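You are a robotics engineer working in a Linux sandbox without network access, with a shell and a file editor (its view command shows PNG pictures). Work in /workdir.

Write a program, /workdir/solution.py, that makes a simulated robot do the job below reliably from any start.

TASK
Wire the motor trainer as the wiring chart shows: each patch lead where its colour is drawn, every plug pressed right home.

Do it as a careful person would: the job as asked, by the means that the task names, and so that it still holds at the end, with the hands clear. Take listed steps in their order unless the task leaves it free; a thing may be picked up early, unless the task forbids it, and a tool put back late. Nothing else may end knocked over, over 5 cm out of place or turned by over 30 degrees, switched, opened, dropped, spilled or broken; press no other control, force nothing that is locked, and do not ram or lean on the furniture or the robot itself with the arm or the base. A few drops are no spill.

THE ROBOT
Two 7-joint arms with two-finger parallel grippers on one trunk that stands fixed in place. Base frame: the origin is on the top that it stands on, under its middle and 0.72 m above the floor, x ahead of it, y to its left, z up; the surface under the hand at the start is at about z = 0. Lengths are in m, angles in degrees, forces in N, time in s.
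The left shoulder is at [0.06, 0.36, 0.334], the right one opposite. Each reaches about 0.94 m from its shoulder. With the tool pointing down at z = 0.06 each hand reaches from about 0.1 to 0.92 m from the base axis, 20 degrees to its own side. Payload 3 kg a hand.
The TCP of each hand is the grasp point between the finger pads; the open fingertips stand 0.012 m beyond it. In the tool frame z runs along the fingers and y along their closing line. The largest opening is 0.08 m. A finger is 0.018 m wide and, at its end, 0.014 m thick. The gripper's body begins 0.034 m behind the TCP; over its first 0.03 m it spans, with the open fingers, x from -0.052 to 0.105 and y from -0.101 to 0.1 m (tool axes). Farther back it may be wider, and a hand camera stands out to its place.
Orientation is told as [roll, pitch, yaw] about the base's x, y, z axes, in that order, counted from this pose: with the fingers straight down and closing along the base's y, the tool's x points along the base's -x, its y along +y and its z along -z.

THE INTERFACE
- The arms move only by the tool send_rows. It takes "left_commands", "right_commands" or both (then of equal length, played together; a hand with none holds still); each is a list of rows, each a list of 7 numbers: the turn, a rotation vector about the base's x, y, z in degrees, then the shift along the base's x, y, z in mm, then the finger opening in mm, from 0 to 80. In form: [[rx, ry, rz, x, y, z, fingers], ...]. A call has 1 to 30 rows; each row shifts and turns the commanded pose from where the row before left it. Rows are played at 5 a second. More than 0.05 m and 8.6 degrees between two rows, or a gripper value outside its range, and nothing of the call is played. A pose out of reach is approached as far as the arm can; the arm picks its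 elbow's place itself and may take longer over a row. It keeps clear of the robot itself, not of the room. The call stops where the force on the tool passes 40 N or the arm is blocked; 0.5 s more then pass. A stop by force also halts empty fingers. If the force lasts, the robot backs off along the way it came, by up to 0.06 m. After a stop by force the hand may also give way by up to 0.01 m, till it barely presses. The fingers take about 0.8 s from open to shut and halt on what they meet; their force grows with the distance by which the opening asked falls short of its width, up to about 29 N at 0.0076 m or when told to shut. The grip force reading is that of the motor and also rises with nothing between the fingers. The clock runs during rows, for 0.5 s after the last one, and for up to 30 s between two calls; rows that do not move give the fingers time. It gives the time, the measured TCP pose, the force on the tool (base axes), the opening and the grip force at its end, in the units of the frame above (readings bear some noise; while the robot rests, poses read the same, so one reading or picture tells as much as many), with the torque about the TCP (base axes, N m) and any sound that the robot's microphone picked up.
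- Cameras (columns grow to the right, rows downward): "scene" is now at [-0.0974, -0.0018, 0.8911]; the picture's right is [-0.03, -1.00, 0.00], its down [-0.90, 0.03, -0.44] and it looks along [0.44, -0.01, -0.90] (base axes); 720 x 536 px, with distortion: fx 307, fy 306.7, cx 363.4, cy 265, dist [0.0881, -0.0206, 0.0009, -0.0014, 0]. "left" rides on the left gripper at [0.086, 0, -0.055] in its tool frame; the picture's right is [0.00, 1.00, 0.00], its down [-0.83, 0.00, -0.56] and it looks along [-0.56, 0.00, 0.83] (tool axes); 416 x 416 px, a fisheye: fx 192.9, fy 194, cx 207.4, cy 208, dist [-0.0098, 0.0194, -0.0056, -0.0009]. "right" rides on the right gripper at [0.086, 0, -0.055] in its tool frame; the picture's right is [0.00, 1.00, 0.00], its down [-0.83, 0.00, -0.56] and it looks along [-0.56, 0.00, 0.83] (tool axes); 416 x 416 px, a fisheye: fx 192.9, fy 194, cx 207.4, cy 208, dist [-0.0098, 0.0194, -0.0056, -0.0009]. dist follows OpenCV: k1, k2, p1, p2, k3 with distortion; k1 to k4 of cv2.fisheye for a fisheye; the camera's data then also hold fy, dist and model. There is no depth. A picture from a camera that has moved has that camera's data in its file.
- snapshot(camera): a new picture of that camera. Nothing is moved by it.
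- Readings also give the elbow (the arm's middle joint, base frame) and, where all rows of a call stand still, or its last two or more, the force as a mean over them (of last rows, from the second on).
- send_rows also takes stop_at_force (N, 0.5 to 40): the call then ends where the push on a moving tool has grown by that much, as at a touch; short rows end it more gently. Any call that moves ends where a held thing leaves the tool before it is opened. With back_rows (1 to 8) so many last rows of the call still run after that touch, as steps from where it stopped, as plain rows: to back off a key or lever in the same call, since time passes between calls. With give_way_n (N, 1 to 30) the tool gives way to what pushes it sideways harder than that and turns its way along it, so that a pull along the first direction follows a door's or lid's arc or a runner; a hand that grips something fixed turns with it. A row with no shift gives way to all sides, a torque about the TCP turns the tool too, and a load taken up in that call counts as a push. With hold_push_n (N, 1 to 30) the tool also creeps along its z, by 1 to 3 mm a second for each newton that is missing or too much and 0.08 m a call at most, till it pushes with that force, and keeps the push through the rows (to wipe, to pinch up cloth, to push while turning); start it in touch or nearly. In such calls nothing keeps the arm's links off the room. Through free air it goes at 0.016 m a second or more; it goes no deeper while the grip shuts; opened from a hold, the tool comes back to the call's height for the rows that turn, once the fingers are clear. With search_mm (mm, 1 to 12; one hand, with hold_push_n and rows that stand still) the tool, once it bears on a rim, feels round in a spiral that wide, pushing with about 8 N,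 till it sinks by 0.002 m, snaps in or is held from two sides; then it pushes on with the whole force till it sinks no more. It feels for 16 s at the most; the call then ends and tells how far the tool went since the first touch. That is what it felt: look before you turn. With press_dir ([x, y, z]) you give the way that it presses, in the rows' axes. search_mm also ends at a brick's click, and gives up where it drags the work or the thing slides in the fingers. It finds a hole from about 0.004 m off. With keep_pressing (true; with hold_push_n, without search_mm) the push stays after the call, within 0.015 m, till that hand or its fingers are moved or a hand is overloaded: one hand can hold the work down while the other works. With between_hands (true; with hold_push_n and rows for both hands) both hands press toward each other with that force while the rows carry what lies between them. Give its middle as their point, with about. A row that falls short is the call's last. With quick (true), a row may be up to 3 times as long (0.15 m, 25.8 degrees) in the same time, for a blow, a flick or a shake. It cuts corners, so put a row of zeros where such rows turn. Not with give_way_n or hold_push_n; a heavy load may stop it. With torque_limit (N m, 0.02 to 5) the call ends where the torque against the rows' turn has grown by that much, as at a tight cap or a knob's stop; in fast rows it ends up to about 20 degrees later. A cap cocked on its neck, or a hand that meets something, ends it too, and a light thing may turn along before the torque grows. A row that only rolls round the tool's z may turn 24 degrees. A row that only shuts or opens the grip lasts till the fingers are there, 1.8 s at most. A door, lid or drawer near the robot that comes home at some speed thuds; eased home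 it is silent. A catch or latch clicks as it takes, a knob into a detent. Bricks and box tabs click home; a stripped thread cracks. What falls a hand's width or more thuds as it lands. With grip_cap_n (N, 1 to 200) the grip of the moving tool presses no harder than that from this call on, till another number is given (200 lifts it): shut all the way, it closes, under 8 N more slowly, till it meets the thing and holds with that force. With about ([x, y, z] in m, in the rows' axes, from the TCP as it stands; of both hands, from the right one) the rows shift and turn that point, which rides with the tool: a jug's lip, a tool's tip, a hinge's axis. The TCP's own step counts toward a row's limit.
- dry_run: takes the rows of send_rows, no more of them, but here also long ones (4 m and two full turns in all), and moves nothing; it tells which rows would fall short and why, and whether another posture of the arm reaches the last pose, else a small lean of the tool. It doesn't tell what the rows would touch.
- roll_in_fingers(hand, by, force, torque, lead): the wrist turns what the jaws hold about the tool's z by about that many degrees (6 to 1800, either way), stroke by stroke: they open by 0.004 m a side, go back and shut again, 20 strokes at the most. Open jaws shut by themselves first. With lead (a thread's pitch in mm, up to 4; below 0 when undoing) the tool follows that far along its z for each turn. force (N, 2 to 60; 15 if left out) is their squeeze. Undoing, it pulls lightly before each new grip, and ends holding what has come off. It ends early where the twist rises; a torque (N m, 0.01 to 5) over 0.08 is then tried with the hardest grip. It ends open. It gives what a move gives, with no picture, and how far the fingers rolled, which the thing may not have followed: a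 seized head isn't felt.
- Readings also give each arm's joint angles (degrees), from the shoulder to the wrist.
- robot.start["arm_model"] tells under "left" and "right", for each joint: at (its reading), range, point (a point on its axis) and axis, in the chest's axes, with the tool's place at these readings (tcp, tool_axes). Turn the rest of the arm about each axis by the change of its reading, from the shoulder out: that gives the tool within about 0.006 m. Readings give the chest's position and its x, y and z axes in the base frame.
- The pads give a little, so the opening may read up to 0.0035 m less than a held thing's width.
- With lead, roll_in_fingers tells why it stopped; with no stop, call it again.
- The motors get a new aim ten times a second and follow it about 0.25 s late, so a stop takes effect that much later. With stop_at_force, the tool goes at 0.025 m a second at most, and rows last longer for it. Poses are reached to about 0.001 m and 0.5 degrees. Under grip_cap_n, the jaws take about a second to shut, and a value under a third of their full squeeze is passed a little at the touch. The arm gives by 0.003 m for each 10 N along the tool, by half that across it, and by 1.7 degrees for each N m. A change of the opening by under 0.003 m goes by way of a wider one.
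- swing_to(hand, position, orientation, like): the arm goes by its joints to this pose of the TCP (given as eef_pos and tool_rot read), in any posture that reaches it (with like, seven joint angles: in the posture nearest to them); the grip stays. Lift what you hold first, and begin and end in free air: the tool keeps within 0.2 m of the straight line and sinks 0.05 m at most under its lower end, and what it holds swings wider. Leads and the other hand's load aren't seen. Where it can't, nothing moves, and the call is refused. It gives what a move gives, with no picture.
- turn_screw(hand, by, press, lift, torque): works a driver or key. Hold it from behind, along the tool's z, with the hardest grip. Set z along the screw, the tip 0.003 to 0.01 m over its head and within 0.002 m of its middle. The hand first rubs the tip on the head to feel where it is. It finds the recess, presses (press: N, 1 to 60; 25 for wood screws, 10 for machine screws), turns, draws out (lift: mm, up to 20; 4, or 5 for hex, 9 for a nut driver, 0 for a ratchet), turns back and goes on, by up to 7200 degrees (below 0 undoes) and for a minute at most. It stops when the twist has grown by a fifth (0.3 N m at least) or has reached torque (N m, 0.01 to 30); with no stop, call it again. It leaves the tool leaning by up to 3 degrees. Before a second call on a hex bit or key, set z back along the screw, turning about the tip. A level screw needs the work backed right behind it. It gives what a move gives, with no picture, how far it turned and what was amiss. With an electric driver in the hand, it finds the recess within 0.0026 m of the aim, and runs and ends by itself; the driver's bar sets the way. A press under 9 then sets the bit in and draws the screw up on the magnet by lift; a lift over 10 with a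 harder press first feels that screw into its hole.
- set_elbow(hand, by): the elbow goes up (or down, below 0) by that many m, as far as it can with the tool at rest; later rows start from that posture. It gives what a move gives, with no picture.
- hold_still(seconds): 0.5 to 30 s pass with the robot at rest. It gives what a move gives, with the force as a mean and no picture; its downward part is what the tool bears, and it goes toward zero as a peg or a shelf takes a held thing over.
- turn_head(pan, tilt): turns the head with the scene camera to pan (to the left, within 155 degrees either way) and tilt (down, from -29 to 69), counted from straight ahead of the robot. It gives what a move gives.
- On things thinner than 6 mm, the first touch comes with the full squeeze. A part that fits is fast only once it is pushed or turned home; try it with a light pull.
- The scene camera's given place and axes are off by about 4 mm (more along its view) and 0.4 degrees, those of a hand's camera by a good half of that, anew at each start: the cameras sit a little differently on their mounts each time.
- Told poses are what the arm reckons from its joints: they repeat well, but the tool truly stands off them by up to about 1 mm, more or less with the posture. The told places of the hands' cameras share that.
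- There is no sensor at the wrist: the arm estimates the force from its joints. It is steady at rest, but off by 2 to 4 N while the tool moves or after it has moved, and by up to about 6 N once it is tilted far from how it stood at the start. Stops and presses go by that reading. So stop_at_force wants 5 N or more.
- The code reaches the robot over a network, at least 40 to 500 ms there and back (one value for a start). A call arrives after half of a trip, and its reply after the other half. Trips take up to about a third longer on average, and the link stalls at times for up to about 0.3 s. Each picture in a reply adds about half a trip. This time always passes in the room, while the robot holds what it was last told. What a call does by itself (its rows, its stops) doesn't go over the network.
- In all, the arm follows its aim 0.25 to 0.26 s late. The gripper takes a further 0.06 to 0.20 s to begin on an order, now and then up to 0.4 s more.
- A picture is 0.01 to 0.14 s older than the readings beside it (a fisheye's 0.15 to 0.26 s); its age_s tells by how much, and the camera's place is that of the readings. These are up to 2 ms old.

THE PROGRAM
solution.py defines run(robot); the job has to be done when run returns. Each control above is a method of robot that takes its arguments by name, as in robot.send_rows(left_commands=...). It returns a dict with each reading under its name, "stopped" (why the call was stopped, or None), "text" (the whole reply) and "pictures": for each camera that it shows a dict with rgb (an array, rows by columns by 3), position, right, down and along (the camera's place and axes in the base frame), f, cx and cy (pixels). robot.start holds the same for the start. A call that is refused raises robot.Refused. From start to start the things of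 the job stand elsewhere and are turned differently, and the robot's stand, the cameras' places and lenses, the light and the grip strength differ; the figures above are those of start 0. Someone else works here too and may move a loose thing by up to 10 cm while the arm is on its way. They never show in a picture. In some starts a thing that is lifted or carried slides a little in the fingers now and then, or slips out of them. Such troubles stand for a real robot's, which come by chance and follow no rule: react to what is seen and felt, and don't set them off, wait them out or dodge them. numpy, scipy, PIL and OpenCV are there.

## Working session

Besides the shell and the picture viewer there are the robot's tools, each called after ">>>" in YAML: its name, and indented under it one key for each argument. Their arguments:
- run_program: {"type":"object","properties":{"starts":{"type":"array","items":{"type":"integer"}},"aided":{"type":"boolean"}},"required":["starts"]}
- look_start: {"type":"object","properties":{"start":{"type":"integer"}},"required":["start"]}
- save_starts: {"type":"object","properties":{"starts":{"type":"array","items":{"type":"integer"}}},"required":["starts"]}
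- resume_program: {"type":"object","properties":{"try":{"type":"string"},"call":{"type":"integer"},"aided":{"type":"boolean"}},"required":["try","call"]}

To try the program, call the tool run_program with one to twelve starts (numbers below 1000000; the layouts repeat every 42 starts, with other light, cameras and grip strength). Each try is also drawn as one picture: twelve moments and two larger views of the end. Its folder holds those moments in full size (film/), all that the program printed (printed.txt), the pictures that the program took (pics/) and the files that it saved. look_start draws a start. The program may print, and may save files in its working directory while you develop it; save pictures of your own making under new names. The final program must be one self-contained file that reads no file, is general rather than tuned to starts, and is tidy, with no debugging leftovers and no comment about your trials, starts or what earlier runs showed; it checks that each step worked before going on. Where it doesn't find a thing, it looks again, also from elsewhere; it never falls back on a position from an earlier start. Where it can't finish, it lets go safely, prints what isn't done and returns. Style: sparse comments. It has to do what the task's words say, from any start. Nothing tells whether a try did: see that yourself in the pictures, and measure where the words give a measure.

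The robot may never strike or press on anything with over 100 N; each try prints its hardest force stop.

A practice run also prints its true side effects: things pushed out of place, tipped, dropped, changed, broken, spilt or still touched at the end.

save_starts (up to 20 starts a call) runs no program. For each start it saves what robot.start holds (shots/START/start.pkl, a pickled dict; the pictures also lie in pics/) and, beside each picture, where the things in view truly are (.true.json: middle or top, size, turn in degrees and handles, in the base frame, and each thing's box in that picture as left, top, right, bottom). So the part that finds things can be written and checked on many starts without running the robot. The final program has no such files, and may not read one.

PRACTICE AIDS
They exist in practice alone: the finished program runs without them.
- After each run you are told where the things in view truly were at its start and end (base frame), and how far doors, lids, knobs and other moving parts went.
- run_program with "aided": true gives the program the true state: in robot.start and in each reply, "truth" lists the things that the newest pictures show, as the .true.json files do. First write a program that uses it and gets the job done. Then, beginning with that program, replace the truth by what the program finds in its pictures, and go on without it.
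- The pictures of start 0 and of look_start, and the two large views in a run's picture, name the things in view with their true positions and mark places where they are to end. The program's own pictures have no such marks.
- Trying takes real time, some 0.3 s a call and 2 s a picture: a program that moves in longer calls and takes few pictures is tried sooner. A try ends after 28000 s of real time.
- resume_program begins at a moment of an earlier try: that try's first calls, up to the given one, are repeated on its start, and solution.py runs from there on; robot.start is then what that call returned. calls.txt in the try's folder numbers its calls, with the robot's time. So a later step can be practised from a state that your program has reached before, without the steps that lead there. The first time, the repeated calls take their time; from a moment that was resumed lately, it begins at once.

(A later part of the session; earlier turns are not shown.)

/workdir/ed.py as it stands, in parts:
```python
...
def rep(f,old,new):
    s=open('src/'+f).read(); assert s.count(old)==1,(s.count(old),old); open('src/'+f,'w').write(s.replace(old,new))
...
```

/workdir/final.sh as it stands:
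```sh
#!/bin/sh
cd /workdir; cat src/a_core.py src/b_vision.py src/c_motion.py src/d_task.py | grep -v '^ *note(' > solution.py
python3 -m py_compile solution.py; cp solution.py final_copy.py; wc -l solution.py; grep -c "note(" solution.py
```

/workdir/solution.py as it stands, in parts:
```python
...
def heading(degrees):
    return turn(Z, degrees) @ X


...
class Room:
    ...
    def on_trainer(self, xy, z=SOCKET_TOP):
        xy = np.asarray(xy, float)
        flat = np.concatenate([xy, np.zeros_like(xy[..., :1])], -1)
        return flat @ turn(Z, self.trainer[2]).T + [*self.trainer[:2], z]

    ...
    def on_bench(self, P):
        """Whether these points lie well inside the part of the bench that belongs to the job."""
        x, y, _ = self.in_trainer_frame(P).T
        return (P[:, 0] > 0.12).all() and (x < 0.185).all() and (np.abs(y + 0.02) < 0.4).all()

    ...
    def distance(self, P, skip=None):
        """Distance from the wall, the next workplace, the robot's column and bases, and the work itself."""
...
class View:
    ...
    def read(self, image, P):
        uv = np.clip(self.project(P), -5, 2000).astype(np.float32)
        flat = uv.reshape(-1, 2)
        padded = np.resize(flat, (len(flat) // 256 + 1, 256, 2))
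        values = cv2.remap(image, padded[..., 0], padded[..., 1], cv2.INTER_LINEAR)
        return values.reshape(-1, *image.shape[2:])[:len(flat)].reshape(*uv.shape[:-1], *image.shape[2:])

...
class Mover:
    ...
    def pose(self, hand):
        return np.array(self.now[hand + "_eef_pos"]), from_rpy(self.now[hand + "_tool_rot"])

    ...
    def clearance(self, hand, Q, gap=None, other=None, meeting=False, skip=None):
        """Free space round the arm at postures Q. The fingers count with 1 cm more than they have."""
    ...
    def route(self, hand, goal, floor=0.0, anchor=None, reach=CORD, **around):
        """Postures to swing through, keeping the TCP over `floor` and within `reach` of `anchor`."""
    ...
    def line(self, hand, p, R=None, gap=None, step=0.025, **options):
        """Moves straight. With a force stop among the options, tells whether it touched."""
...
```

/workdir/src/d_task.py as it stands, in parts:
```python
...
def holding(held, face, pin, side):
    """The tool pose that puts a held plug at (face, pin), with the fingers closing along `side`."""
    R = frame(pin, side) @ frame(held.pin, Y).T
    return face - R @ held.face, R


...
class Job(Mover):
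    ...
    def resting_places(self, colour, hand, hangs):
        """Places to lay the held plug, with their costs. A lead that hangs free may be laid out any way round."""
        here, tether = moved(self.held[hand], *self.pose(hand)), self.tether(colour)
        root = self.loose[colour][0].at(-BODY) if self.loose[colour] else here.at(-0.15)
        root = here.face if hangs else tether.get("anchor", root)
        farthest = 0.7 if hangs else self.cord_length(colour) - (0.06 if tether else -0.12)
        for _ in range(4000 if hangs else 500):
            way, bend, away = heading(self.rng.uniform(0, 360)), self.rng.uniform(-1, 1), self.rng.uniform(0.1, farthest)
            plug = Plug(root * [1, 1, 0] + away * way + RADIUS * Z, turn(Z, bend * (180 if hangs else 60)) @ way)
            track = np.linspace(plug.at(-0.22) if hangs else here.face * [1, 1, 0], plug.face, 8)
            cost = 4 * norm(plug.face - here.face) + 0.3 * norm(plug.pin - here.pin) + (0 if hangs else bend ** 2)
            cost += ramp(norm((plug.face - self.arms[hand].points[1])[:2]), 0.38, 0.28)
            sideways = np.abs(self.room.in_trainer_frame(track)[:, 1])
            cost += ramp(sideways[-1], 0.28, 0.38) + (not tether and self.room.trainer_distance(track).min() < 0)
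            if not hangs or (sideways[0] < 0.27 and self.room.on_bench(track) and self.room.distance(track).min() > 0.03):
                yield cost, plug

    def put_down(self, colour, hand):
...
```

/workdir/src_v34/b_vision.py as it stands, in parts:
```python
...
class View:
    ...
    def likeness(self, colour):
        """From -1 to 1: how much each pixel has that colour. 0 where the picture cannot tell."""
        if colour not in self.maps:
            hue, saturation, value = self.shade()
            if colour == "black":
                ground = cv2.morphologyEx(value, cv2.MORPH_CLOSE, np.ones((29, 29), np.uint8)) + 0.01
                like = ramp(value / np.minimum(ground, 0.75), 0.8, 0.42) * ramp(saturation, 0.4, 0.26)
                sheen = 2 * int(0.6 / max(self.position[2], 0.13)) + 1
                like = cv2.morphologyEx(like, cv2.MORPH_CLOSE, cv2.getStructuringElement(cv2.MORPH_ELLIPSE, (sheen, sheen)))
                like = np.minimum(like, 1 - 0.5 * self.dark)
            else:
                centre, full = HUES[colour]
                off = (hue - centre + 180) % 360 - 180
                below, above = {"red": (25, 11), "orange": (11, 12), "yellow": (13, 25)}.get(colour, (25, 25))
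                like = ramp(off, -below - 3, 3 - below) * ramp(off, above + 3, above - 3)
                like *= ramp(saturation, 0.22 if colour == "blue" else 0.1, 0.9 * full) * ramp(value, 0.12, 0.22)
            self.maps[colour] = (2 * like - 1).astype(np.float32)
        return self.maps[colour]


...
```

```bash
cd /workdir && sed -n 481,960p src/d_task.py
```

```text
    def trail(self, colour, hand, socket):
        """Lets the hanging plug down beside the trainer and draws it straight on the way to the socket."""
        target, length = self.room.socket(socket) * [1, 1, 0], self.cord_length(colour)
        places = []
        for yaw, away in product(range(0, 360, 10), (0.19, 0.21, 0.23)):
            plug = Plug(target + away * heading(yaw) + RADIUS * Z, heading(yaw))
            way = target + SOCKET_TOP * Z + np.arange(0.01, 0.15, 0.02)[:, None] * plug.pin
            crowded = sum(ramp(norm(self.room.socket(name) - way).min(), 0.04, 0.015)
                          for name in NAMES if name != socket)
            near = ramp(self.room.trainer_distance(plug.at(-BODY - CONE)), 0.1, 0.04)
            if self.room.distance(plug.at(0.09)) > 0.03:
                variety = self.rng.uniform(0, 0.6) * min(self.relaid[colour], 3)
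                places.append((10 * (away - 0.19) + 1.5 * near + crowded + variety, plug))
        for place in self.good_places(colour, places, ahead=0.07):
            away = norm((place.face - target)[:2])
            low = np.sqrt(max((length - 0.04) ** 2 - away ** 2, 0.125 ** 2))
            steps = ((away + 0.065, self.hanging(colour)), (away + 0.065, length + 0.05), (away + 0.04, length - 0.06),
                     (away - 0.08, low), (0, low), (0, 0.136))
            points = [target + d * place.pin + z * Z for d, z in steps]
            outward = np.cross(points[0] - self.arms[hand].points[1], Z)
            for lean, (R, q) in product((0, 30), self.plan_insertion(hand, socket, place.pin)):
                poses = [(p, turn(outward, lean * share) @ R) for p, share in zip(points, (1, 0.8, 0.5, 0, 0, 0))]
                q = self.lead_in(hand, poses, q)
                if q is not None and self.travel(hand, q, floor=self.hanging(colour) - 0.06):
                    self.check_hold(hand)
                    self.through(hand, poses[1:], step=0.018)
                    self.loose[colour] = [place]
                    return R
        return self.go_over(hand, socket, floor=0.12)

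    # Handing over

    def taking_way(self, plug, R, roll):
        """Poses that lead to the body of a plug held by the tool R: to look, to close in, to grip.

        The hand comes slantwise, with its camera uppermost, so that the cord runs out
        between the fingers at the back and is not folded against the plug.
        """
        poses, slant = [], 0.027 * ramp(plug.pin @ R[:, 2], 0.36, 0.14)
        for angle, back, over in ((90 * np.sign(roll), 0.065, 0.015), (roll, 0.06, slant), (roll, 0, 0)):
            tool = frame(plug.pin, turn(plug.pin, angle) @ R[:, 2])
            poses.append((plug.at(-HOLD - back) + over * tool[:, 0], tool))
        return poses

    def taking_roll(self, giver):
        """The turn about the plug that leaves room between the hands."""
        own, other, rooms = hand_spheres(0.004), hand_spheres(0.026), {}
        for roll in (135, 150):
            p, R = self.taking_way(self.held[giver], np.eye(3), roll)[-1]
            apart = norm((p + other[:, :3] @ R.T)[:, None] - own[:, :3]) - other[:, 3:] - own[:, 3]
            rooms[roll] = min(apart[~FINGERS].min(), apart[:, ~FINGERS].min(), 0.012)
        return max(rooms, key=rooms.get)

    def plan_meeting(self, colour, giver):
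        """Postures in which the giver shows the plug's rear end to the other hand."""
        taker, rng, tether = OTHER[giver], self.rng, self.tether(colour)
        length, held, roll = self.cord_length(colour), self.held[giver], self.taking_roll(giver)
        dip = 44 + 0.5 * np.degrees(np.arcsin(held.pin[2]))
        floor = 0.12 if tether else self.hanging(colour) - 0.08
        for _ in range(6):
            options = []
            while len(options) < 200:
                if tether:
                    face = tether["anchor"] + rng.uniform((-0.08, -0.14, 0.06), (0.16, 0.14, 0.15))
                else:
                    face = self.room.on_trainer((0, 0), floor + 0.06) + rng.uniform((0, -0.08, 0), (0.09, 0.08, 0.04))
                way = turn(Z, (90 if giver == "left" else -90) + rng.uniform(-45, 45))
                way = way @ turn(Y, dip + rng.uniform(-13, 13)) @ turn(X, rng.uniform(-30, 30))
                plug = Plug(face, way[:, 0])
                if tether and norm(plug.at(-0.07) - tether["anchor"]) > length - 0.09:
                    continue
                give = min((holding(held, face, plug.pin, s * way[:, 1]) for s in (1, -1)), key=lambda pose: pose[1][2, 2])
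                sign = rng.choice((1, -1))
                takes = self.taking_way(plug, give[1], sign * roll)[::-1]
                fall = unit(tether["anchor"] - plug.at(-0.06)) - Z if tether else -Z
                cost = 5 * (1 + frame(plug.pin, fall)[:, 0] @ takes[0][1][:, 0])
                for hand, (p, R) in ((giver, give), (taker, takes[0])):
                    wrist = p - 0.3 * R[:, 2]
                    cost += 15 * max(0.38 - norm(wrist - self.arms[hand].points[1]), 0) + 1 + R[2, 2]
                    cost += 20 * max(0.12 - self.room.distance(np.array([wrist, p - 0.07 * R[:, 2]])).min(), 0)
                options.append((cost, give, takes, sign))
            options = sorted(options, key=lambda option: option[0])[:45]
            Q, cost = self.postures(giver, [o[1] for o in options], other=PARKED)
            Q2, cost2 = self.postures(taker, [o[2][0] for o in options], gap=0.026, other=False)
            cost += cost2 + [0.5 * o[0] for o in options]
            for i in np.argsort(cost)[:np.isfinite(cost).sum()]:
                _, (p, R), takes, sign = options[i]
                path, back = self.trace(taker, Q2[i], takes[1:]), self.follow(giver, Q[i], p - 0.06 * R[:, 2], R)
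                if path is not None and back is not None and self.clearance(taker, path, 0.026, Q[i], True).min() > 0.008:
                    if self.route(giver, Q[i], floor, **tether) and self.route(taker, path[-1], 0.17, gap=0.026, other=Q[i]):
                        return Q[i], floor, path[-1], sign * roll
        raise Trouble("no place for the hands to meet")

    def see_in_hand(self, view, colour, hand):
        """Where the plug sits in a hand that holds its pin. The pads keep it in the tool's middle plane."""
        held, (p, R) = self.held[hand], self.pose(hand)
        view.dark[:] = 0
        clues, across = [(view, view.likeness(colour))], np.cross(held.pin, Y)

        def unpack(x):
            U = np.cos(x[:, 2:]) * held.pin + np.sin(x[:, 2:]) * across
            return p + (held.at(0.01) + (x[:, :1] - 0.01) * U + x[:, 1:2] * np.cross(U, Y)) @ R.T, U @ R.T

        for spread in np.array([(0.003, 0.003, 0.25), (0.004, 0.005, 1.2)]):
            def score(x, blur):
                return plug_evidence(clues, *unpack(x), blur)[0] - 0.01 * ((x / spread) ** 2).sum(1)

            x, _ = climb(lambda x: score(x, 0.002), np.zeros(3), spread, 6, 300)
            x, _ = climb(lambda x: score(x, 0), x, (0.001, 0.001, 0.08), 7, 80)
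            F, U = unpack(x[None])
            total, most = plug_evidence(clues, F, U)
            note("in hand", x, total[0] / max(most[0], 0.3))
            if total[0] > 0.35 * max(most[0], 0.3):
                self.held[hand] = relative(Plug(F[0], U[0]), p, R)
                if abs(x[2]) > 0.45:
                    raise Trouble(f"the {colour} plug has turned in the fingers")
                return Plug(F[0], U[0])
        raise Trouble(f"the {colour} plug is not to be seen in the hand")

    def hand_over(self, colour, giver):
        taker = OTHER[giver]
        q, floor, ready, roll = self.plan_meeting(colour, giver)
        self.swing(giver, q, floor=floor, **self.tether(colour))
        self.check_hold(giver)
        self.grip(taker, 0.026)
        self.swing(taker, ready, floor=0.17)
        self.settle(taker)
        self.check_hold(giver)
        plug = self.see_in_hand(self.look(taker), colour, giver)
        note("roll", roll)
        _, (near, R), (p, _) = self.taking_way(plug, self.pose(giver)[1], roll)
        self.line(taker, near, R)
        self.line(taker, (near + p) / 2)
        if self.line(taker, p, stop_at_force=8):
            raise Trouble("the hands met something")
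        self.width[taker] = self.grip(taker, 0)
        if not 0.009 < self.width[taker] < 0.0128:
            raise Trouble(f"the {colour} plug was not taken over")
        self.held[taker] = UPRIGHT
        del self.held[giver]
        self.grip(giver, 0.022)
        self.ease(giver, -0.06 * self.aim[giver][1][:, 2])
        if not self.travel(giver, PARKED, floor=0.2):
            self.withdraw(giver)
        self.check_hold(taker)

    # Plugging in

    def plan_insertion(self, hand, socket, cord=np.zeros(3)):
        """Turns of the tool that suit a socket, best first, each with the posture high over it."""
        poses = [holding(UPRIGHT, self.room.socket(socket), -Z, heading(yaw)) for yaw in range(0, 360, 15)]
        for near in (self.joints(hand), PARKED):
            Q, cost = self.postures(hand, poses, near, gap=0.02, other=PARKED, skip=socket)
            cost += [1.5 * R[:, 0] @ cord for _, R in poses]
            plans = [(poses[i][1], self.follow(hand, Q[i], poses[i][0] + 0.08 * Z, poses[i][1]))
                     for i in np.argsort(cost)[:min(np.isfinite(cost).sum(), 6)]]
            plans = [plan for plan in plans if plan[1] is not None]
            if plans:
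                break
        return plans

    def room_to_feel(self, socket, points, R):
        """Whether the fingers keep clear of other plugs with the TCP at these points."""
        fingers = hand_spheres(0.011)[FINGERS]
        return (self.room.distance(points[:, None] + fingers[:, :3] @ R.T, socket) - fingers[:, 3]).min(1) > 0.002

    def feel_home(self, hand, socket, R):
        """Where the TCP stands when the held plug is right home. The pin feels that height on the bare face."""
        home = self.home(hand, socket, R)
        self.line(hand, home + (PIN + 0.012) * Z, R, rest=1)
        view = self.look(hand)
        _, saturation, value = view.shade()
        ring = np.array([heading(angle) for angle in range(0, 360, 20)])
        spots = self.room.socket(socket) + 0.014 * ring[:, None] + 0.005 * ring
        bare = view.read(value - 2 * saturation, spots).min(1)
        bare += 3 * self.room_to_feel(socket, home + PIN * Z + 0.014 * ring, R)
        heights = []
        for _ in range(2):
            way = ring[bare.argmax()]
            bare -= ring @ way > 0.5
            self.line(hand, home + 0.014 * way + (PIN + 0.012) * Z)
            if not self.shift(hand, -0.022 * Z, step=0.0015, stop_at_force=6):
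                raise Trouble("the held plug does not reach the trainer")
            heights.append(self.pose(hand)[0][2] - PIN_FELT)
            self.shift(hand, 0.008 * Z)
        note("felt", np.array(heights) - home[2])
        if abs(min(heights) - home[2]) > 0.0055:
            raise Trouble("the plug has shifted in the fingers")
        return np.r_[home[:2], min(heights)]

    def press(self, hand, home):
        """Presses down until the plug bears, feeling for the hole if need be. Tells whether it went right home."""
        self.line(hand, home + (PIN + 0.005) * Z)
        self.line(hand, home - 0.011 * Z, step=0.002, stop_at_force=15)
        heard = self.now["text"]
        note("short", self.pose(hand)[0] - home, "snap" in heard)
        if self.pose(hand)[0][2] > home[2] + 0.01:
            self.send(hand, [[0] * 7] * 3, hold_push_n=14, search_mm=5, press_dir=[0, 0, -1])
            self.aim[hand] = self.pose(hand)
            heard += self.now["text"]
            note("short", self.pose(hand)[0] - home, "snap" in heard)
        if "snap" not in heard and 0.0006 < self.pose(hand)[0][2] - home[2] < 0.01:
            self.line(hand, np.r_[self.pose(hand)[0][:2], home[2] - 0.011], step=0.002, stop_at_force=15)
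            heard += self.now["text"]
            note("short", self.pose(hand)[0] - home, "snap" in heard)
        if "snap" in heard and abs(self.pose(hand)[0][2] - home[2]) < 0.00075:
            return True
        deep = SOCKET_TOP + HOLD - home[2]
        if deep > 0.001 and 0 < self.pose(hand)[0][2] - home[2] < 0.007:
            self.grip_higher(hand, deep + 0.002)
        self.pull(hand, np.r_[self.pose(hand)[0][:2], max(home[2], SOCKET_TOP + HOLD + 0.002) + PIN + 0.003])
        return False

    def grip_higher(self, hand, by):
        """Takes a plug that stands in its socket nearer to its rear end, so that the fingertips clear the cords."""
        self.aim[hand] = self.pose(hand)
        self.grip(hand, 0.016)
        self.shift(hand, by * Z)
        self.grip(hand, 0)
        self.check_hold(hand)

    def pull(self, hand, p):
        """Draws the held plug out of its socket; the pop that this makes is no cause for alarm."""
        pops = self.pops
        self.line(hand, p, step=0.006)
        self.pops = pops

    def sweep(self, hand, socket, home, radius):
        """Draws the held plug's pin round a socket to push cords off it."""
        over, R = home + PIN * Z, self.aim[hand][1]
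        points = [over]
        for angle in range(0, 600, 20):
            ray = over + np.linspace(0, radius * min(angle / 200, 1), 12)[:, None] * heading(angle)
            points.append(ray[max(np.cumprod(self.room_to_feel(socket, ray, R)).sum() - 1, 0)])
        self.through(hand, [(p, R) for p in (*points, over + 0.003 * Z)], step=0.008)

    def home(self, hand, socket, R):
        """Where the TCP stands when the plug that it holds is right home."""
        face = place_layout(self.trainer_for[hand])[NAMES.index(socket)]
        return np.r_[face[:2], SOCKET_TOP] - R @ UPRIGHT.face

    def go_over(self, hand, socket, cord=np.zeros(3), **limits):
        for R, q in self.plan_insertion(hand, socket, cord):
            if self.travel(hand, q, **limits):
                return R
        raise Trouble(f"no room over socket {socket}")

    def draw_in(self, colour, hand, socket):
        """Comes to the socket from beyond the lead's other plug, so that the slack trails behind the hand."""
        limits = dict(floor=0.12, **self.tether(colour))
        over = self.room.socket(socket) * [1, 1, 0] + 0.136 * Z
        span = (limits["anchor"] - over) * [1, 1, 0]
        for (R, q), beyond in product(self.plan_insertion(hand, socket, unit(span))[:3], (0.08, 0.05)):
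            q = self.lead_in(hand, [(over + t * (span + beyond * unit(span)), R) for t in (1, 0.5, 0)], q)
            if q is not None and self.travel(hand, q, **limits):
                if self.line(hand, over, R, stop_at_force=15):
                    raise Trouble(f"the {colour} cord is caught")
                return R
        return self.go_over(hand, socket, unit(span), **limits)

    def insert(self, colour, hand, socket):
        """Plugs in the held plug. Where a cord keeps it from going home, that is swept aside."""
        limits = dict(floor=0.12, **self.tether(colour))
        R = (self.draw_in if self.seated(colour) else self.trail)(colour, hand, socket)
        for _ in range(3):
            for radius in (0, 0.018, 0.03):
                self.check_hold(hand)
                home = self.feel_home(hand, socket, R)
                if radius:
                    self.sweep(hand, socket, home, radius)
                    note(self.look(hand) and "")
                if self.press(hand, home):
                    self.room.filled[socket] = colour
                    self.doubtful.discard(socket)
                    self.tries[colour] = 0
                    return self.let_go(hand, self.loop_height(colour), aside=0.03 * R[:, 0])
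            self.rise(hand, 0.15)
            R = self.go_over(hand, socket, R[:, 0], **limits)
        raise Trouble(f"the {colour} plug did not go into socket {socket}")

    def take_seated(self, socket):
        """Grips the plug in a socket and returns the hand that holds it. Each miss brings another way to come at it."""
        hands = [hand for hand in HANDS[::1 if SOCKETS[socket][1] > 0 else -1] if self.plan_insertion(hand, socket)]
        if not hands:
            raise Trouble(f"no room over socket {socket}")
        misses = self.misses[socket]
        self.misses[socket] += 1
        self.doubtful.add(socket)
        hand = hands[misses // 2 % len(hands)]
        cord = sum(self.room.socket(name) - self.room.socket(socket) for name in self.wiring[self.room.filled[socket]])
        self.park(OTHER[hand])
        self.grip(hand, 0.026 if misses else 0.02)
        home = self.home(hand, socket, self.go_over(hand, socket, turn(Z, 65 * misses) @ unit(cord), floor=0.17))
        self.line(hand, home + 0.04 * Z)
        self.line(hand, home + 0.002 * Z, stop_at_force=11)
        if self.pose(hand)[0][2] > home[2] + 0.009:
            raise Trouble(f"the fingers met something over socket {socket}")
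        self.width[hand] = self.grip(hand, 0)
        if self.width[hand] < 0.006:
            del self.room.filled[socket]
        if self.now["stopped"] or not 0.01 < self.width[hand] < 0.0124:
            raise Trouble(f"the plug in socket {socket} was missed")
        self.misses[socket] = misses
        return hand

    def press_again(self, socket):
        hand = self.take_seated(socket)
        height = self.pose(hand)[0][2]
        self.shift(hand, -0.024 * Z, step=0.003, stop_at_force=15)
        if self.pose(hand)[0][2] > height - 0.006:
            self.doubtful.remove(socket)
        self.let_go(hand, self.loop_height(self.room.filled[socket]), aside=0.03 * self.aim[hand][1][:, 0])

    def plug_anew(self, socket):
        """Pulls a plug out and puts it in again, so that the lead's loose plug comes to lie elsewhere."""
        hand = self.take_seated(socket)
        self.pull(hand, self.pose(hand)[0] + 0.03 * Z)
        colour = self.room.filled.pop(socket)
        self.held[hand], self.loose[colour] = UPRIGHT, []
        self.relaid[colour] += 1
        self.rise(hand, self.hanging(colour))
        self.insert(colour, hand, socket)

    def loop_height(self, colour):
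        """The height over which the fingers cannot catch in a plugged lead."""
        return 0.13 + self.cord_length(colour) / 2

    def let_go(self, hand, height, aside=np.zeros(3)):
        self.held.pop(hand, None)
        self.aim[hand] = self.pose(hand)
        self.grip(hand, 0.02)
        self.ease(hand, 0.025 * Z)
        if aside.any() and self.way_is_free(hand, 0.035 * Z + aside):
            self.ease(hand, 0.035 * Z + aside)
        self.rise(hand, height, gently=True)
        self.settle(hand)
        self.views = [self.look(hand)]

    # The whole job

    def seat_plug(self, colour):
        plugs, seated = self.loose[colour], self.seated(colour)
        note(colour, [(p.face, p.pin, round(p.score, 2)) for p in plugs])
        free = [name for name in self.wiring[colour] if name not in self.room.filled]
        options = []
        for plug in plugs:
            socket = min(free, key=lambda name: norm(self.room.socket(name) - plug.face) - 3 * abs(SOCKETS[name][1]))
            grasp = self.plan_grasp(colour, plug, [hand for hand in HANDS if self.plan_insertion(OTHER[hand], socket)])
            options += [(grasp.cost, grasp, socket)] if grasp else []
        if min([np.inf] + [option[0] for option in options]) > 3:
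            grasps = [self.plan_grasp(colour, plug, HANDS, towing=True) for plug in plugs]
            options += [(grasp.cost + 2, grasp, None) for grasp in grasps if grasp]
        cost, grasp, socket = min(options, key=lambda option: option[0], default=(np.inf, None, None))
        note("cost", cost, socket)
        self.tries[colour] += 1
        if grasp is None or self.tries[colour] % 4 == 0 or (seated and cost > 7):
            return self.plug_anew(seated[0]) if seated else self.drag_by_cord(colour)
        grasp = self.aim_at(colour, grasp, towing=socket is None)
        self.pick(colour, grasp, 0.11 if seated or socket is None else self.hanging(colour))
        if socket is None:
            return self.put_down(colour, grasp.hand)
        self.hand_over(colour, grasp.hand)
        self.insert(colour, OTHER[grasp.hand], socket)

    def withdraw(self, hand):
        """Opens a hand, backs it away and parks it, as far as that can be done."""
        self.held.pop(hand, None)
        if self.parked(hand):
            return
        self.aim[hand] = p, R = self.pose(hand)
        if self.opening[hand] == 0:
            self.grip(hand, self.gap(hand) + 0.008)
        for way in (-R[:, 2], Z - R[:, 2], Z):
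            q = self.follow(hand, self.joints(hand), p + 0.05 * unit(way), R)
            if q is not None and np.diff(self.clearance(hand, np.array([self.joints(hand), q])))[0] > -0.002:
                with suppress(Trouble):
                    self.ease(hand, 0.05 * unit(way))
                    break
        for height in (0.3, 0.35, 0.4):
            with suppress(Trouble):
                self.rise(hand, height, gently=True)
                self.grip(hand, 0.079)
                return self.park(hand)
        with suppress(Trouble):
            self.shift(hand, Z * max(0.42 - self.pose(hand)[0][2], 0), stop_at_force=35)
            self.hop(hand, PARKED)

    def lower(self, hand):
        """Brings what a hand holds well over the bench and down, however it may come to lie."""
        p = self.aim[hand][0]
        x, y, _ = self.room.in_trainer_frame(p)
        for height in (p[2], min(p[2], 0.13)):
            self.line(hand, self.room.on_trainer((np.clip(x, -0.12, 0), np.clip(y, -0.22, 0.22)), height), stop_at_force=10)

    def recover(self, colour):
        """Frees the hands after a step has failed."""
        for hand in sorted(HANDS, key=lambda h: h in self.held):
            if hand in self.held and self.gap(hand) > 0.001:
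                self.aim[hand] = self.pose(hand)
                with suppress(Trouble):
                    self.put_down(colour, hand)
                    self.shed(hand)
                if hand in self.held and not self.seated(colour):
                    with suppress(Trouble):
                        self.lower(hand)
            self.withdraw(hand)
        self.views = []

    def urgency(self, colour):
        """Lower for the lead that should be seen to sooner."""
        if self.seated(colour):
            return 0.3 * self.tries[colour] - 1
        places = [plug.face for plug in self.loose[colour]]
        away = self.room.trainer_distance(np.array(places)).mean() if places else 0.5
        return away + 2 * self.cord_length(colour) + 0.15 * self.tries[colour]

    def choose(self, todo):
        """Locates the most urgent lead or, where others lie across it, the uppermost of them."""
        colour, passed = min(todo, key=self.urgency), []
        while colour:
            passed.append(colour)
            self.locate(colour)
            others = [c for c in todo if c not in passed and self.tries[c] < 6]
            colour = next((c for c in others if self.lies_on(c, colour)), None)
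        return passed[-1]

    def attempt(self, colour, step, *arguments):
        try:
            step(*arguments)
        except Trouble as trouble:
            print(trouble)
            self.recover(colour)

    def work(self):
        self.study()
        note(self.wiring, self.room.trainer, self.room.chart, {c: len(p) for c, p in self.loose.items()})
        pressed, checked = Counter(), False
        for _ in range(120):
            if self.pops:
                self.inspect()
            todo = [colour for colour in COLOURS if len(self.seated(colour)) < 2 and self.tries[colour] < 10]
            unsure = [name for name in self.room.filled if name in self.doubtful and pressed[name] < 5]
            if todo:
                colour, checked = self.choose(todo), False
                self.attempt(colour, self.seat_plug, colour)
            elif unsure:
                name, checked = min(unsure, key=pressed.__getitem__), False
                pressed[name] += 1
                self.attempt(self.room.filled[name], self.press_again, name)
            elif checked:
                break
            else:
                self.inspect()
                checked = True

    def finish(self):
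        for hand in HANDS:
            self.withdraw(hand)
        note(self.look("scene") and "")
        if not self.wiring:
            print("Not done: no lead is plugged in.")
        for colour, names in (self.wiring or {}).items():
            if len(self.seated(colour)) < 2:
                print(f"Not done: the {colour} lead does not join {names[0]} and {names[1]}.")
        for name in self.doubtful & set(self.room.filled):
            print(f"Not done: the plug in socket {name} may not be right home.")


def run(robot):
    job = Job(robot)
    try:
        job.work()
    except Trouble as trouble:
        print(trouble)
    job.finish()
```

```bash
cd /workdir && sh final.sh; python3 - <<'E'
import ast,re,collections
src=open('solution.py').read()
t=ast.parse(src)
names=collections.Counter(re.findall(r'[A-Za-z_]\w*',src))
for n in ast.walk(t):
    if isinstance(n,(ast.FunctionDef,ast.ClassDef)) and names[n.name]<2: print('unused def',n.name)
for f in ast.walk(t):
    if isinstance(f,ast.FunctionDef):
        st={x.id for x in ast.walk(f) if isinstance(x,ast.Name) and isinstance(x.ctx,ast.Store)}
        ld={x.id for x in ast.walk(f) if isinstance(x,ast.Name) and isinstance(x.ctx,ast.Load)}
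        ar={a.arg for a in f.args.args}
        u=(st|ar)-ld-{'_','self'}
        if u: print(f.name,u)
for n in t.body:
    if isinstance(n,ast.Assign):
        for x in ast.walk(n):
            if isinstance(x,ast.Name) and isinstance(x.ctx,ast.Store) and names[x.id]<2: print('unused const',x.id)
    if isinstance(n,(ast.Import,ast.ImportFrom)):
        for a in n.names:
            if names[(a.asname or a.name)]<2: print('unused import',a.name)
at=collections.Counter(x.attr for x in ast.walk(t) if isinstance(x,ast.Attribute) and isinstance(x.ctx,ast.Load))
for x in ast.walk(t):
    if isinstance(x,ast.Attribute) and isinstance(x.ctx,ast.Store) and not at[x.attr]: print('attr',x.attr)
print(max(map(len,src.splitlines())), [ (i+1,len(l)) for i,l in enumerate(src.splitlines()) if len(l)>120])
print(re.findall(r'#.*',src))
E
cat fin.py; cat dev.py
```

```text
1971 solution.py
0
unused def run
125 [(421, 124), (1474, 121), (1481, 122), (1579, 123), (1596, 122), (1597, 125), (1891, 124)]
["# The trainer's face, measured from its middle (x away from the robot, y to the left).", '# The chart repeats the face, enlarged, on a leaning board.', "# Hue and saturation of the leads' colours, with the trainer's face taken as white.", '# A plug, measured from the front face of its body.', '# shadows pass for black', '# Looking', '# Picking up', '# Laying down', '# Handing over', '# Plugging in', '# The whole job']
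# fin.py RUNPREFIX : last inspection pictures of each start, and the orange presses
import sys,glob,pickle,re,numpy as np
from grid import *
ims=[];lb=[]
for d in sorted(glob.glob('runs/'+sys.argv[1]+'_*')):
    L=pickle.load(open(d+'/log.pkl','rb'))
    V=[l for l in L if l[0].startswith('inspect')][-3:]
    for t,c,r in (V[0],V[1]):
        ims.append(cv2.resize(r['pictures'][c]['rgb'][40:340,58:358,::-1],(416,416),interpolation=cv2.INTER_CUBIC)); lb.append(d[5:])
    T=open(d+'/trace.txt').read().split('\n'); col=None; out=[]
    for i,l in enumerate(T):
        if '=====' in l: col=l.split()[-1]
        if '] short' in l: last=l
        if 'insert>let_go>grip' in l and col=='orange': out.append(last.split('short')[1])
    print(d[5:],out,[l.split('] ')[1] for l in T if re.search(r'\] (COUNT|ENC) orange',l)][-2:])
grid(ims,4,'v/a.png',1,lb)


class Spy:
    """Development only: logs every call."""
    def __init__(self, robot):
        self.r = robot; self.start = robot.start; self.Refused = robot.Refused
        self.log = []; self.last = robot.start; self.n = 0; self.job = None; self.states = {}
        self.out = open('trace.txt', 'w')
        import time; self.time = time; self.t0 = time.time()
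    def note(self, *a):
        with np.printoptions(precision=4, suppress=True, linewidth=300, legacy='1.25'):
            print('[%d %.0fs %.0fr]' % (self.n, self.last.get('clock', 0), self.time.time() - self.t0), *a, file=self.out); self.out.flush()
    def keep(self):
        import pickle, zlib
        def plain(v):
            if isinstance(v, (Plug, Room, Arm, Camera)): return ('@', type(v).__name__, {k: plain(x) for k, x in v.__dict__.items() if k != 'grid'})
            if isinstance(v, dict): return {k: plain(x) for k, x in v.items() if k not in ('pictures', 'truth')}
            if isinstance(v, list): return [plain(x) for x in v]
            return v
        self.states[self.n] = zlib.compress(pickle.dumps({k: plain(v) for k, v in self.job.__dict__.items() if k not in ('robot', 'views', 'ground', 'study', 'routes', 'search')}))
    def __getattr__(self, name):
        def call(**k):
            import sys
            f = sys._getframe(1); names = []
            while f and f.f_code.co_name not in ('run', 'work'): names.append(f.f_code.co_name); f = f.f_back
            tag = '>'.join(n for n in names[::-1] if n not in ('seat_plug', 'look', 'send', 'look_from', 'shift', '_seat', 'wire', 'attempt', '_study', 'hop', 'swing_once', '<genexpr>', 'play', '_insp'))
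            try: r = getattr(self.r, name)(**k)
            except self.Refused as e:
                self.keep(); self.note('REFUSED', name, tag, str(e)[:300], k if name == 'swing_to' else ''); raise
            self.n += 1
            if name == 'snapshot':
                self.keep()
                self.log.append((tag, k['camera'], dict(pictures=r['pictures'], n=self.n)))
                self.note('snap', len(self.log) - 1, k['camera'], tag)
            else:
                self.last = r
                h = k.get('hand') or ('left' if 'left_commands' in k else 'right')
                heard = [l for l in r['text'].split('\n') if 'heard' in l]
                self.note('   ', tag, h[0], r[h + '_eef_pos'], [round(a) for a in r[h + '_tool_rot']], 'F', r[h + '_ft_force'], 'gap', r[h + '_finger_gap'], *heard, (r['stopped'] or '')[:90], *[l[:200] for l in r['text'].split('\n') if 'short' in l or 'reach' in l])
            return r
        return call
    def save(self):
        import pickle
        self.keep()
        pickle.dump(self.log, open('log.pkl', 'wb')); pickle.dump(self.states, open('states.pkl', 'wb'))


def revive(blob):
    import pickle, zlib
    def back(v):
        if isinstance(v, tuple) and len(v) == 3 and isinstance(v[0], str) and v[0] == '@':
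            o = globals()[v[1]].__new__(globals()[v[1]]); o.__dict__.update(back(v[2]))
            if v[1] == 'Camera': o.grid = None
            return o
        if isinstance(v, dict): return {k: back(x) for k, x in v.items()}
        if isinstance(v, list): return [back(x) for x in v]
        return v
    d = back(pickle.loads(zlib.decompress(blob)))
    class R: start = dict(d['now'], arm_model=None)
    job = Job.__new__(Job)
    real = Mover.__init__; Mover.__init__ = lambda s, r: None
    Job.__init__(job, None); Mover.__init__ = real
    job.barred = {h: [] for h in HANDS}; job.pops = 0; job.routes = {}; job.__dict__.update(d); job.views = []; job.tries = Counter(job.tries)
    if job.room.trainer is not None and job.strewn:
        x, y, _ = job.room.trainer
        job.ground = flat_grid(np.arange(0.04, 0.62, CELL), np.arange(-0.44, 0.52, CELL), 0.003)
        if job.ground.shape[:2] != job.strewn['red'].shape: job.ground = flat_grid(np.arange(0.04, x + 0.26, CELL), y + np.arange(-0.46, 0.4, CELL), 0.003)
        job.ground[job.room.trainer_distance(job.ground) < 0, 2] += SOCKET_TOP
    return job


RESUME = None
LIMIT = 999
CAP = 3600
CLOSE = False
FORCE = FIRST = None
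class Stop(BaseException): pass
_seat0 = Job.seat_plug
def _seat(self, *a, **k):
    global LIMIT, FORCE
    LIMIT -= 1
    if LIMIT < 0 or self.now.get('clock', 0) > CAP: raise Stop()
    if isinstance(self.robot, Spy): self.robot.keep(); note('=====', *a)
    if FORCE:
        f, FORCE = FORCE, None
        return f(self)
    return _seat0(self, *a, **k)
Job.seat_plug = _seat
_trouble = Trouble.__init__
def _tr(self, *a):
    _trouble(self, *a)
    if 'SPY' in globals(): SPY.note('TROUBLE', *a); SPY.states.setdefault(SPY.n, None) or SPY.keep()
Trouble.__init__ = _tr
def run(robot):
    global note, SPY
    SPY = spy = Spy(robot); note = spy.note
    try:
        if RESUME:
            import base64
            spy.job = job = revive(base64.b64decode(RESUME[1])); job.robot = spy; spy.n = RESUME[0]
            job.study = lambda: None
            job.study = type('S', (), {'__call__': lambda s: job.__dict__.pop('study')})()
        else: spy.job = job = Job(spy)
        if FIRST: FIRST(job); raise Stop()
        job.work(); job.finish()
    except Stop: pass
    except Exception:
        import traceback; spy.note(traceback.format_exc()); print(traceback.format_exc()[-300:])
    spy.save()
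```

```bash
cd /workdir && python3 - <<'E'
from ed import rep
rep('b_vision.py','''                like = cv2.morphologyEx(like, cv2.MORPH_CLOSE, cv2.getStructuringElement(cv2.MORPH_ELLIPSE, (sheen, sheen)))
''','''                disc = cv2.getStructuringElement(cv2.MORPH_ELLIPSE, (sheen, sheen))
                like = cv2.morphologyEx(like, cv2.MORPH_CLOSE, disc)
''')
rep('d_task.py','''            way, bend, away = heading(self.rng.uniform(0, 360)), self.rng.uniform(-1, 1), self.rng.uniform(0.1, farthest)
''','''            way = heading(self.rng.uniform(0, 360))
            bend, away = self.rng.uniform(-1, 1), self.rng.uniform(0.1, farthest)
''')
rep('d_task.py','''            if not hangs or (sideways[0] < 0.27 and self.room.on_bench(track) and self.room.distance(track).min() > 0.03):
''','''            if not hangs or (sideways[0] < 0.27 and self.room.on_bench(track)
                             and self.room.distance(track).min() > 0.03):
''')
rep('d_task.py','''                give = min((holding(held, face, plug.pin, s * way[:, 1]) for s in (1, -1)), key=lambda pose: pose[1][2, 2])
''','''                gives = [holding(held, face, plug.pin, s * way[:, 1]) for s in (1, -1)]
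                give = min(gives, key=lambda pose: pose[1][2, 2])
''')
rep('d_task.py','''                if path is not None and back is not None and self.clearance(taker, path, 0.026, Q[i], True).min() > 0.008:
                    if self.route(giver, Q[i], floor, **tether) and self.route(taker, path[-1], 0.17, gap=0.026, other=Q[i]):
                        return Q[i], floor, path[-1], sign * roll
''','''                if (path is not None and back is not None
                        and self.clearance(taker, path, 0.026, Q[i], True).min() > 0.008
                        and self.route(giver, Q[i], floor, **tether)
                        and self.route(taker, path[-1], 0.17, gap=0.026, other=Q[i])):
                    return Q[i], floor, path[-1], sign * roll
''')
rep('d_task.py','''        for height in (p[2], min(p[2], 0.13)):
            self.line(hand, self.room.on_trainer((np.clip(x, -0.12, 0), np.clip(y, -0.22, 0.22)), height), stop_at_force=10)
''','''        place = np.clip(x, -0.12, 0), np.clip(y, -0.22, 0.22)
        for height in (p[2], min(p[2], 0.13)):
            self.line(hand, self.room.on_trainer(place, height), stop_at_force=10)
''')
E
sh final.sh; awk 'length>120' solution.py; cp -r src src_v35
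```

```text
1978 solution.py
0
```

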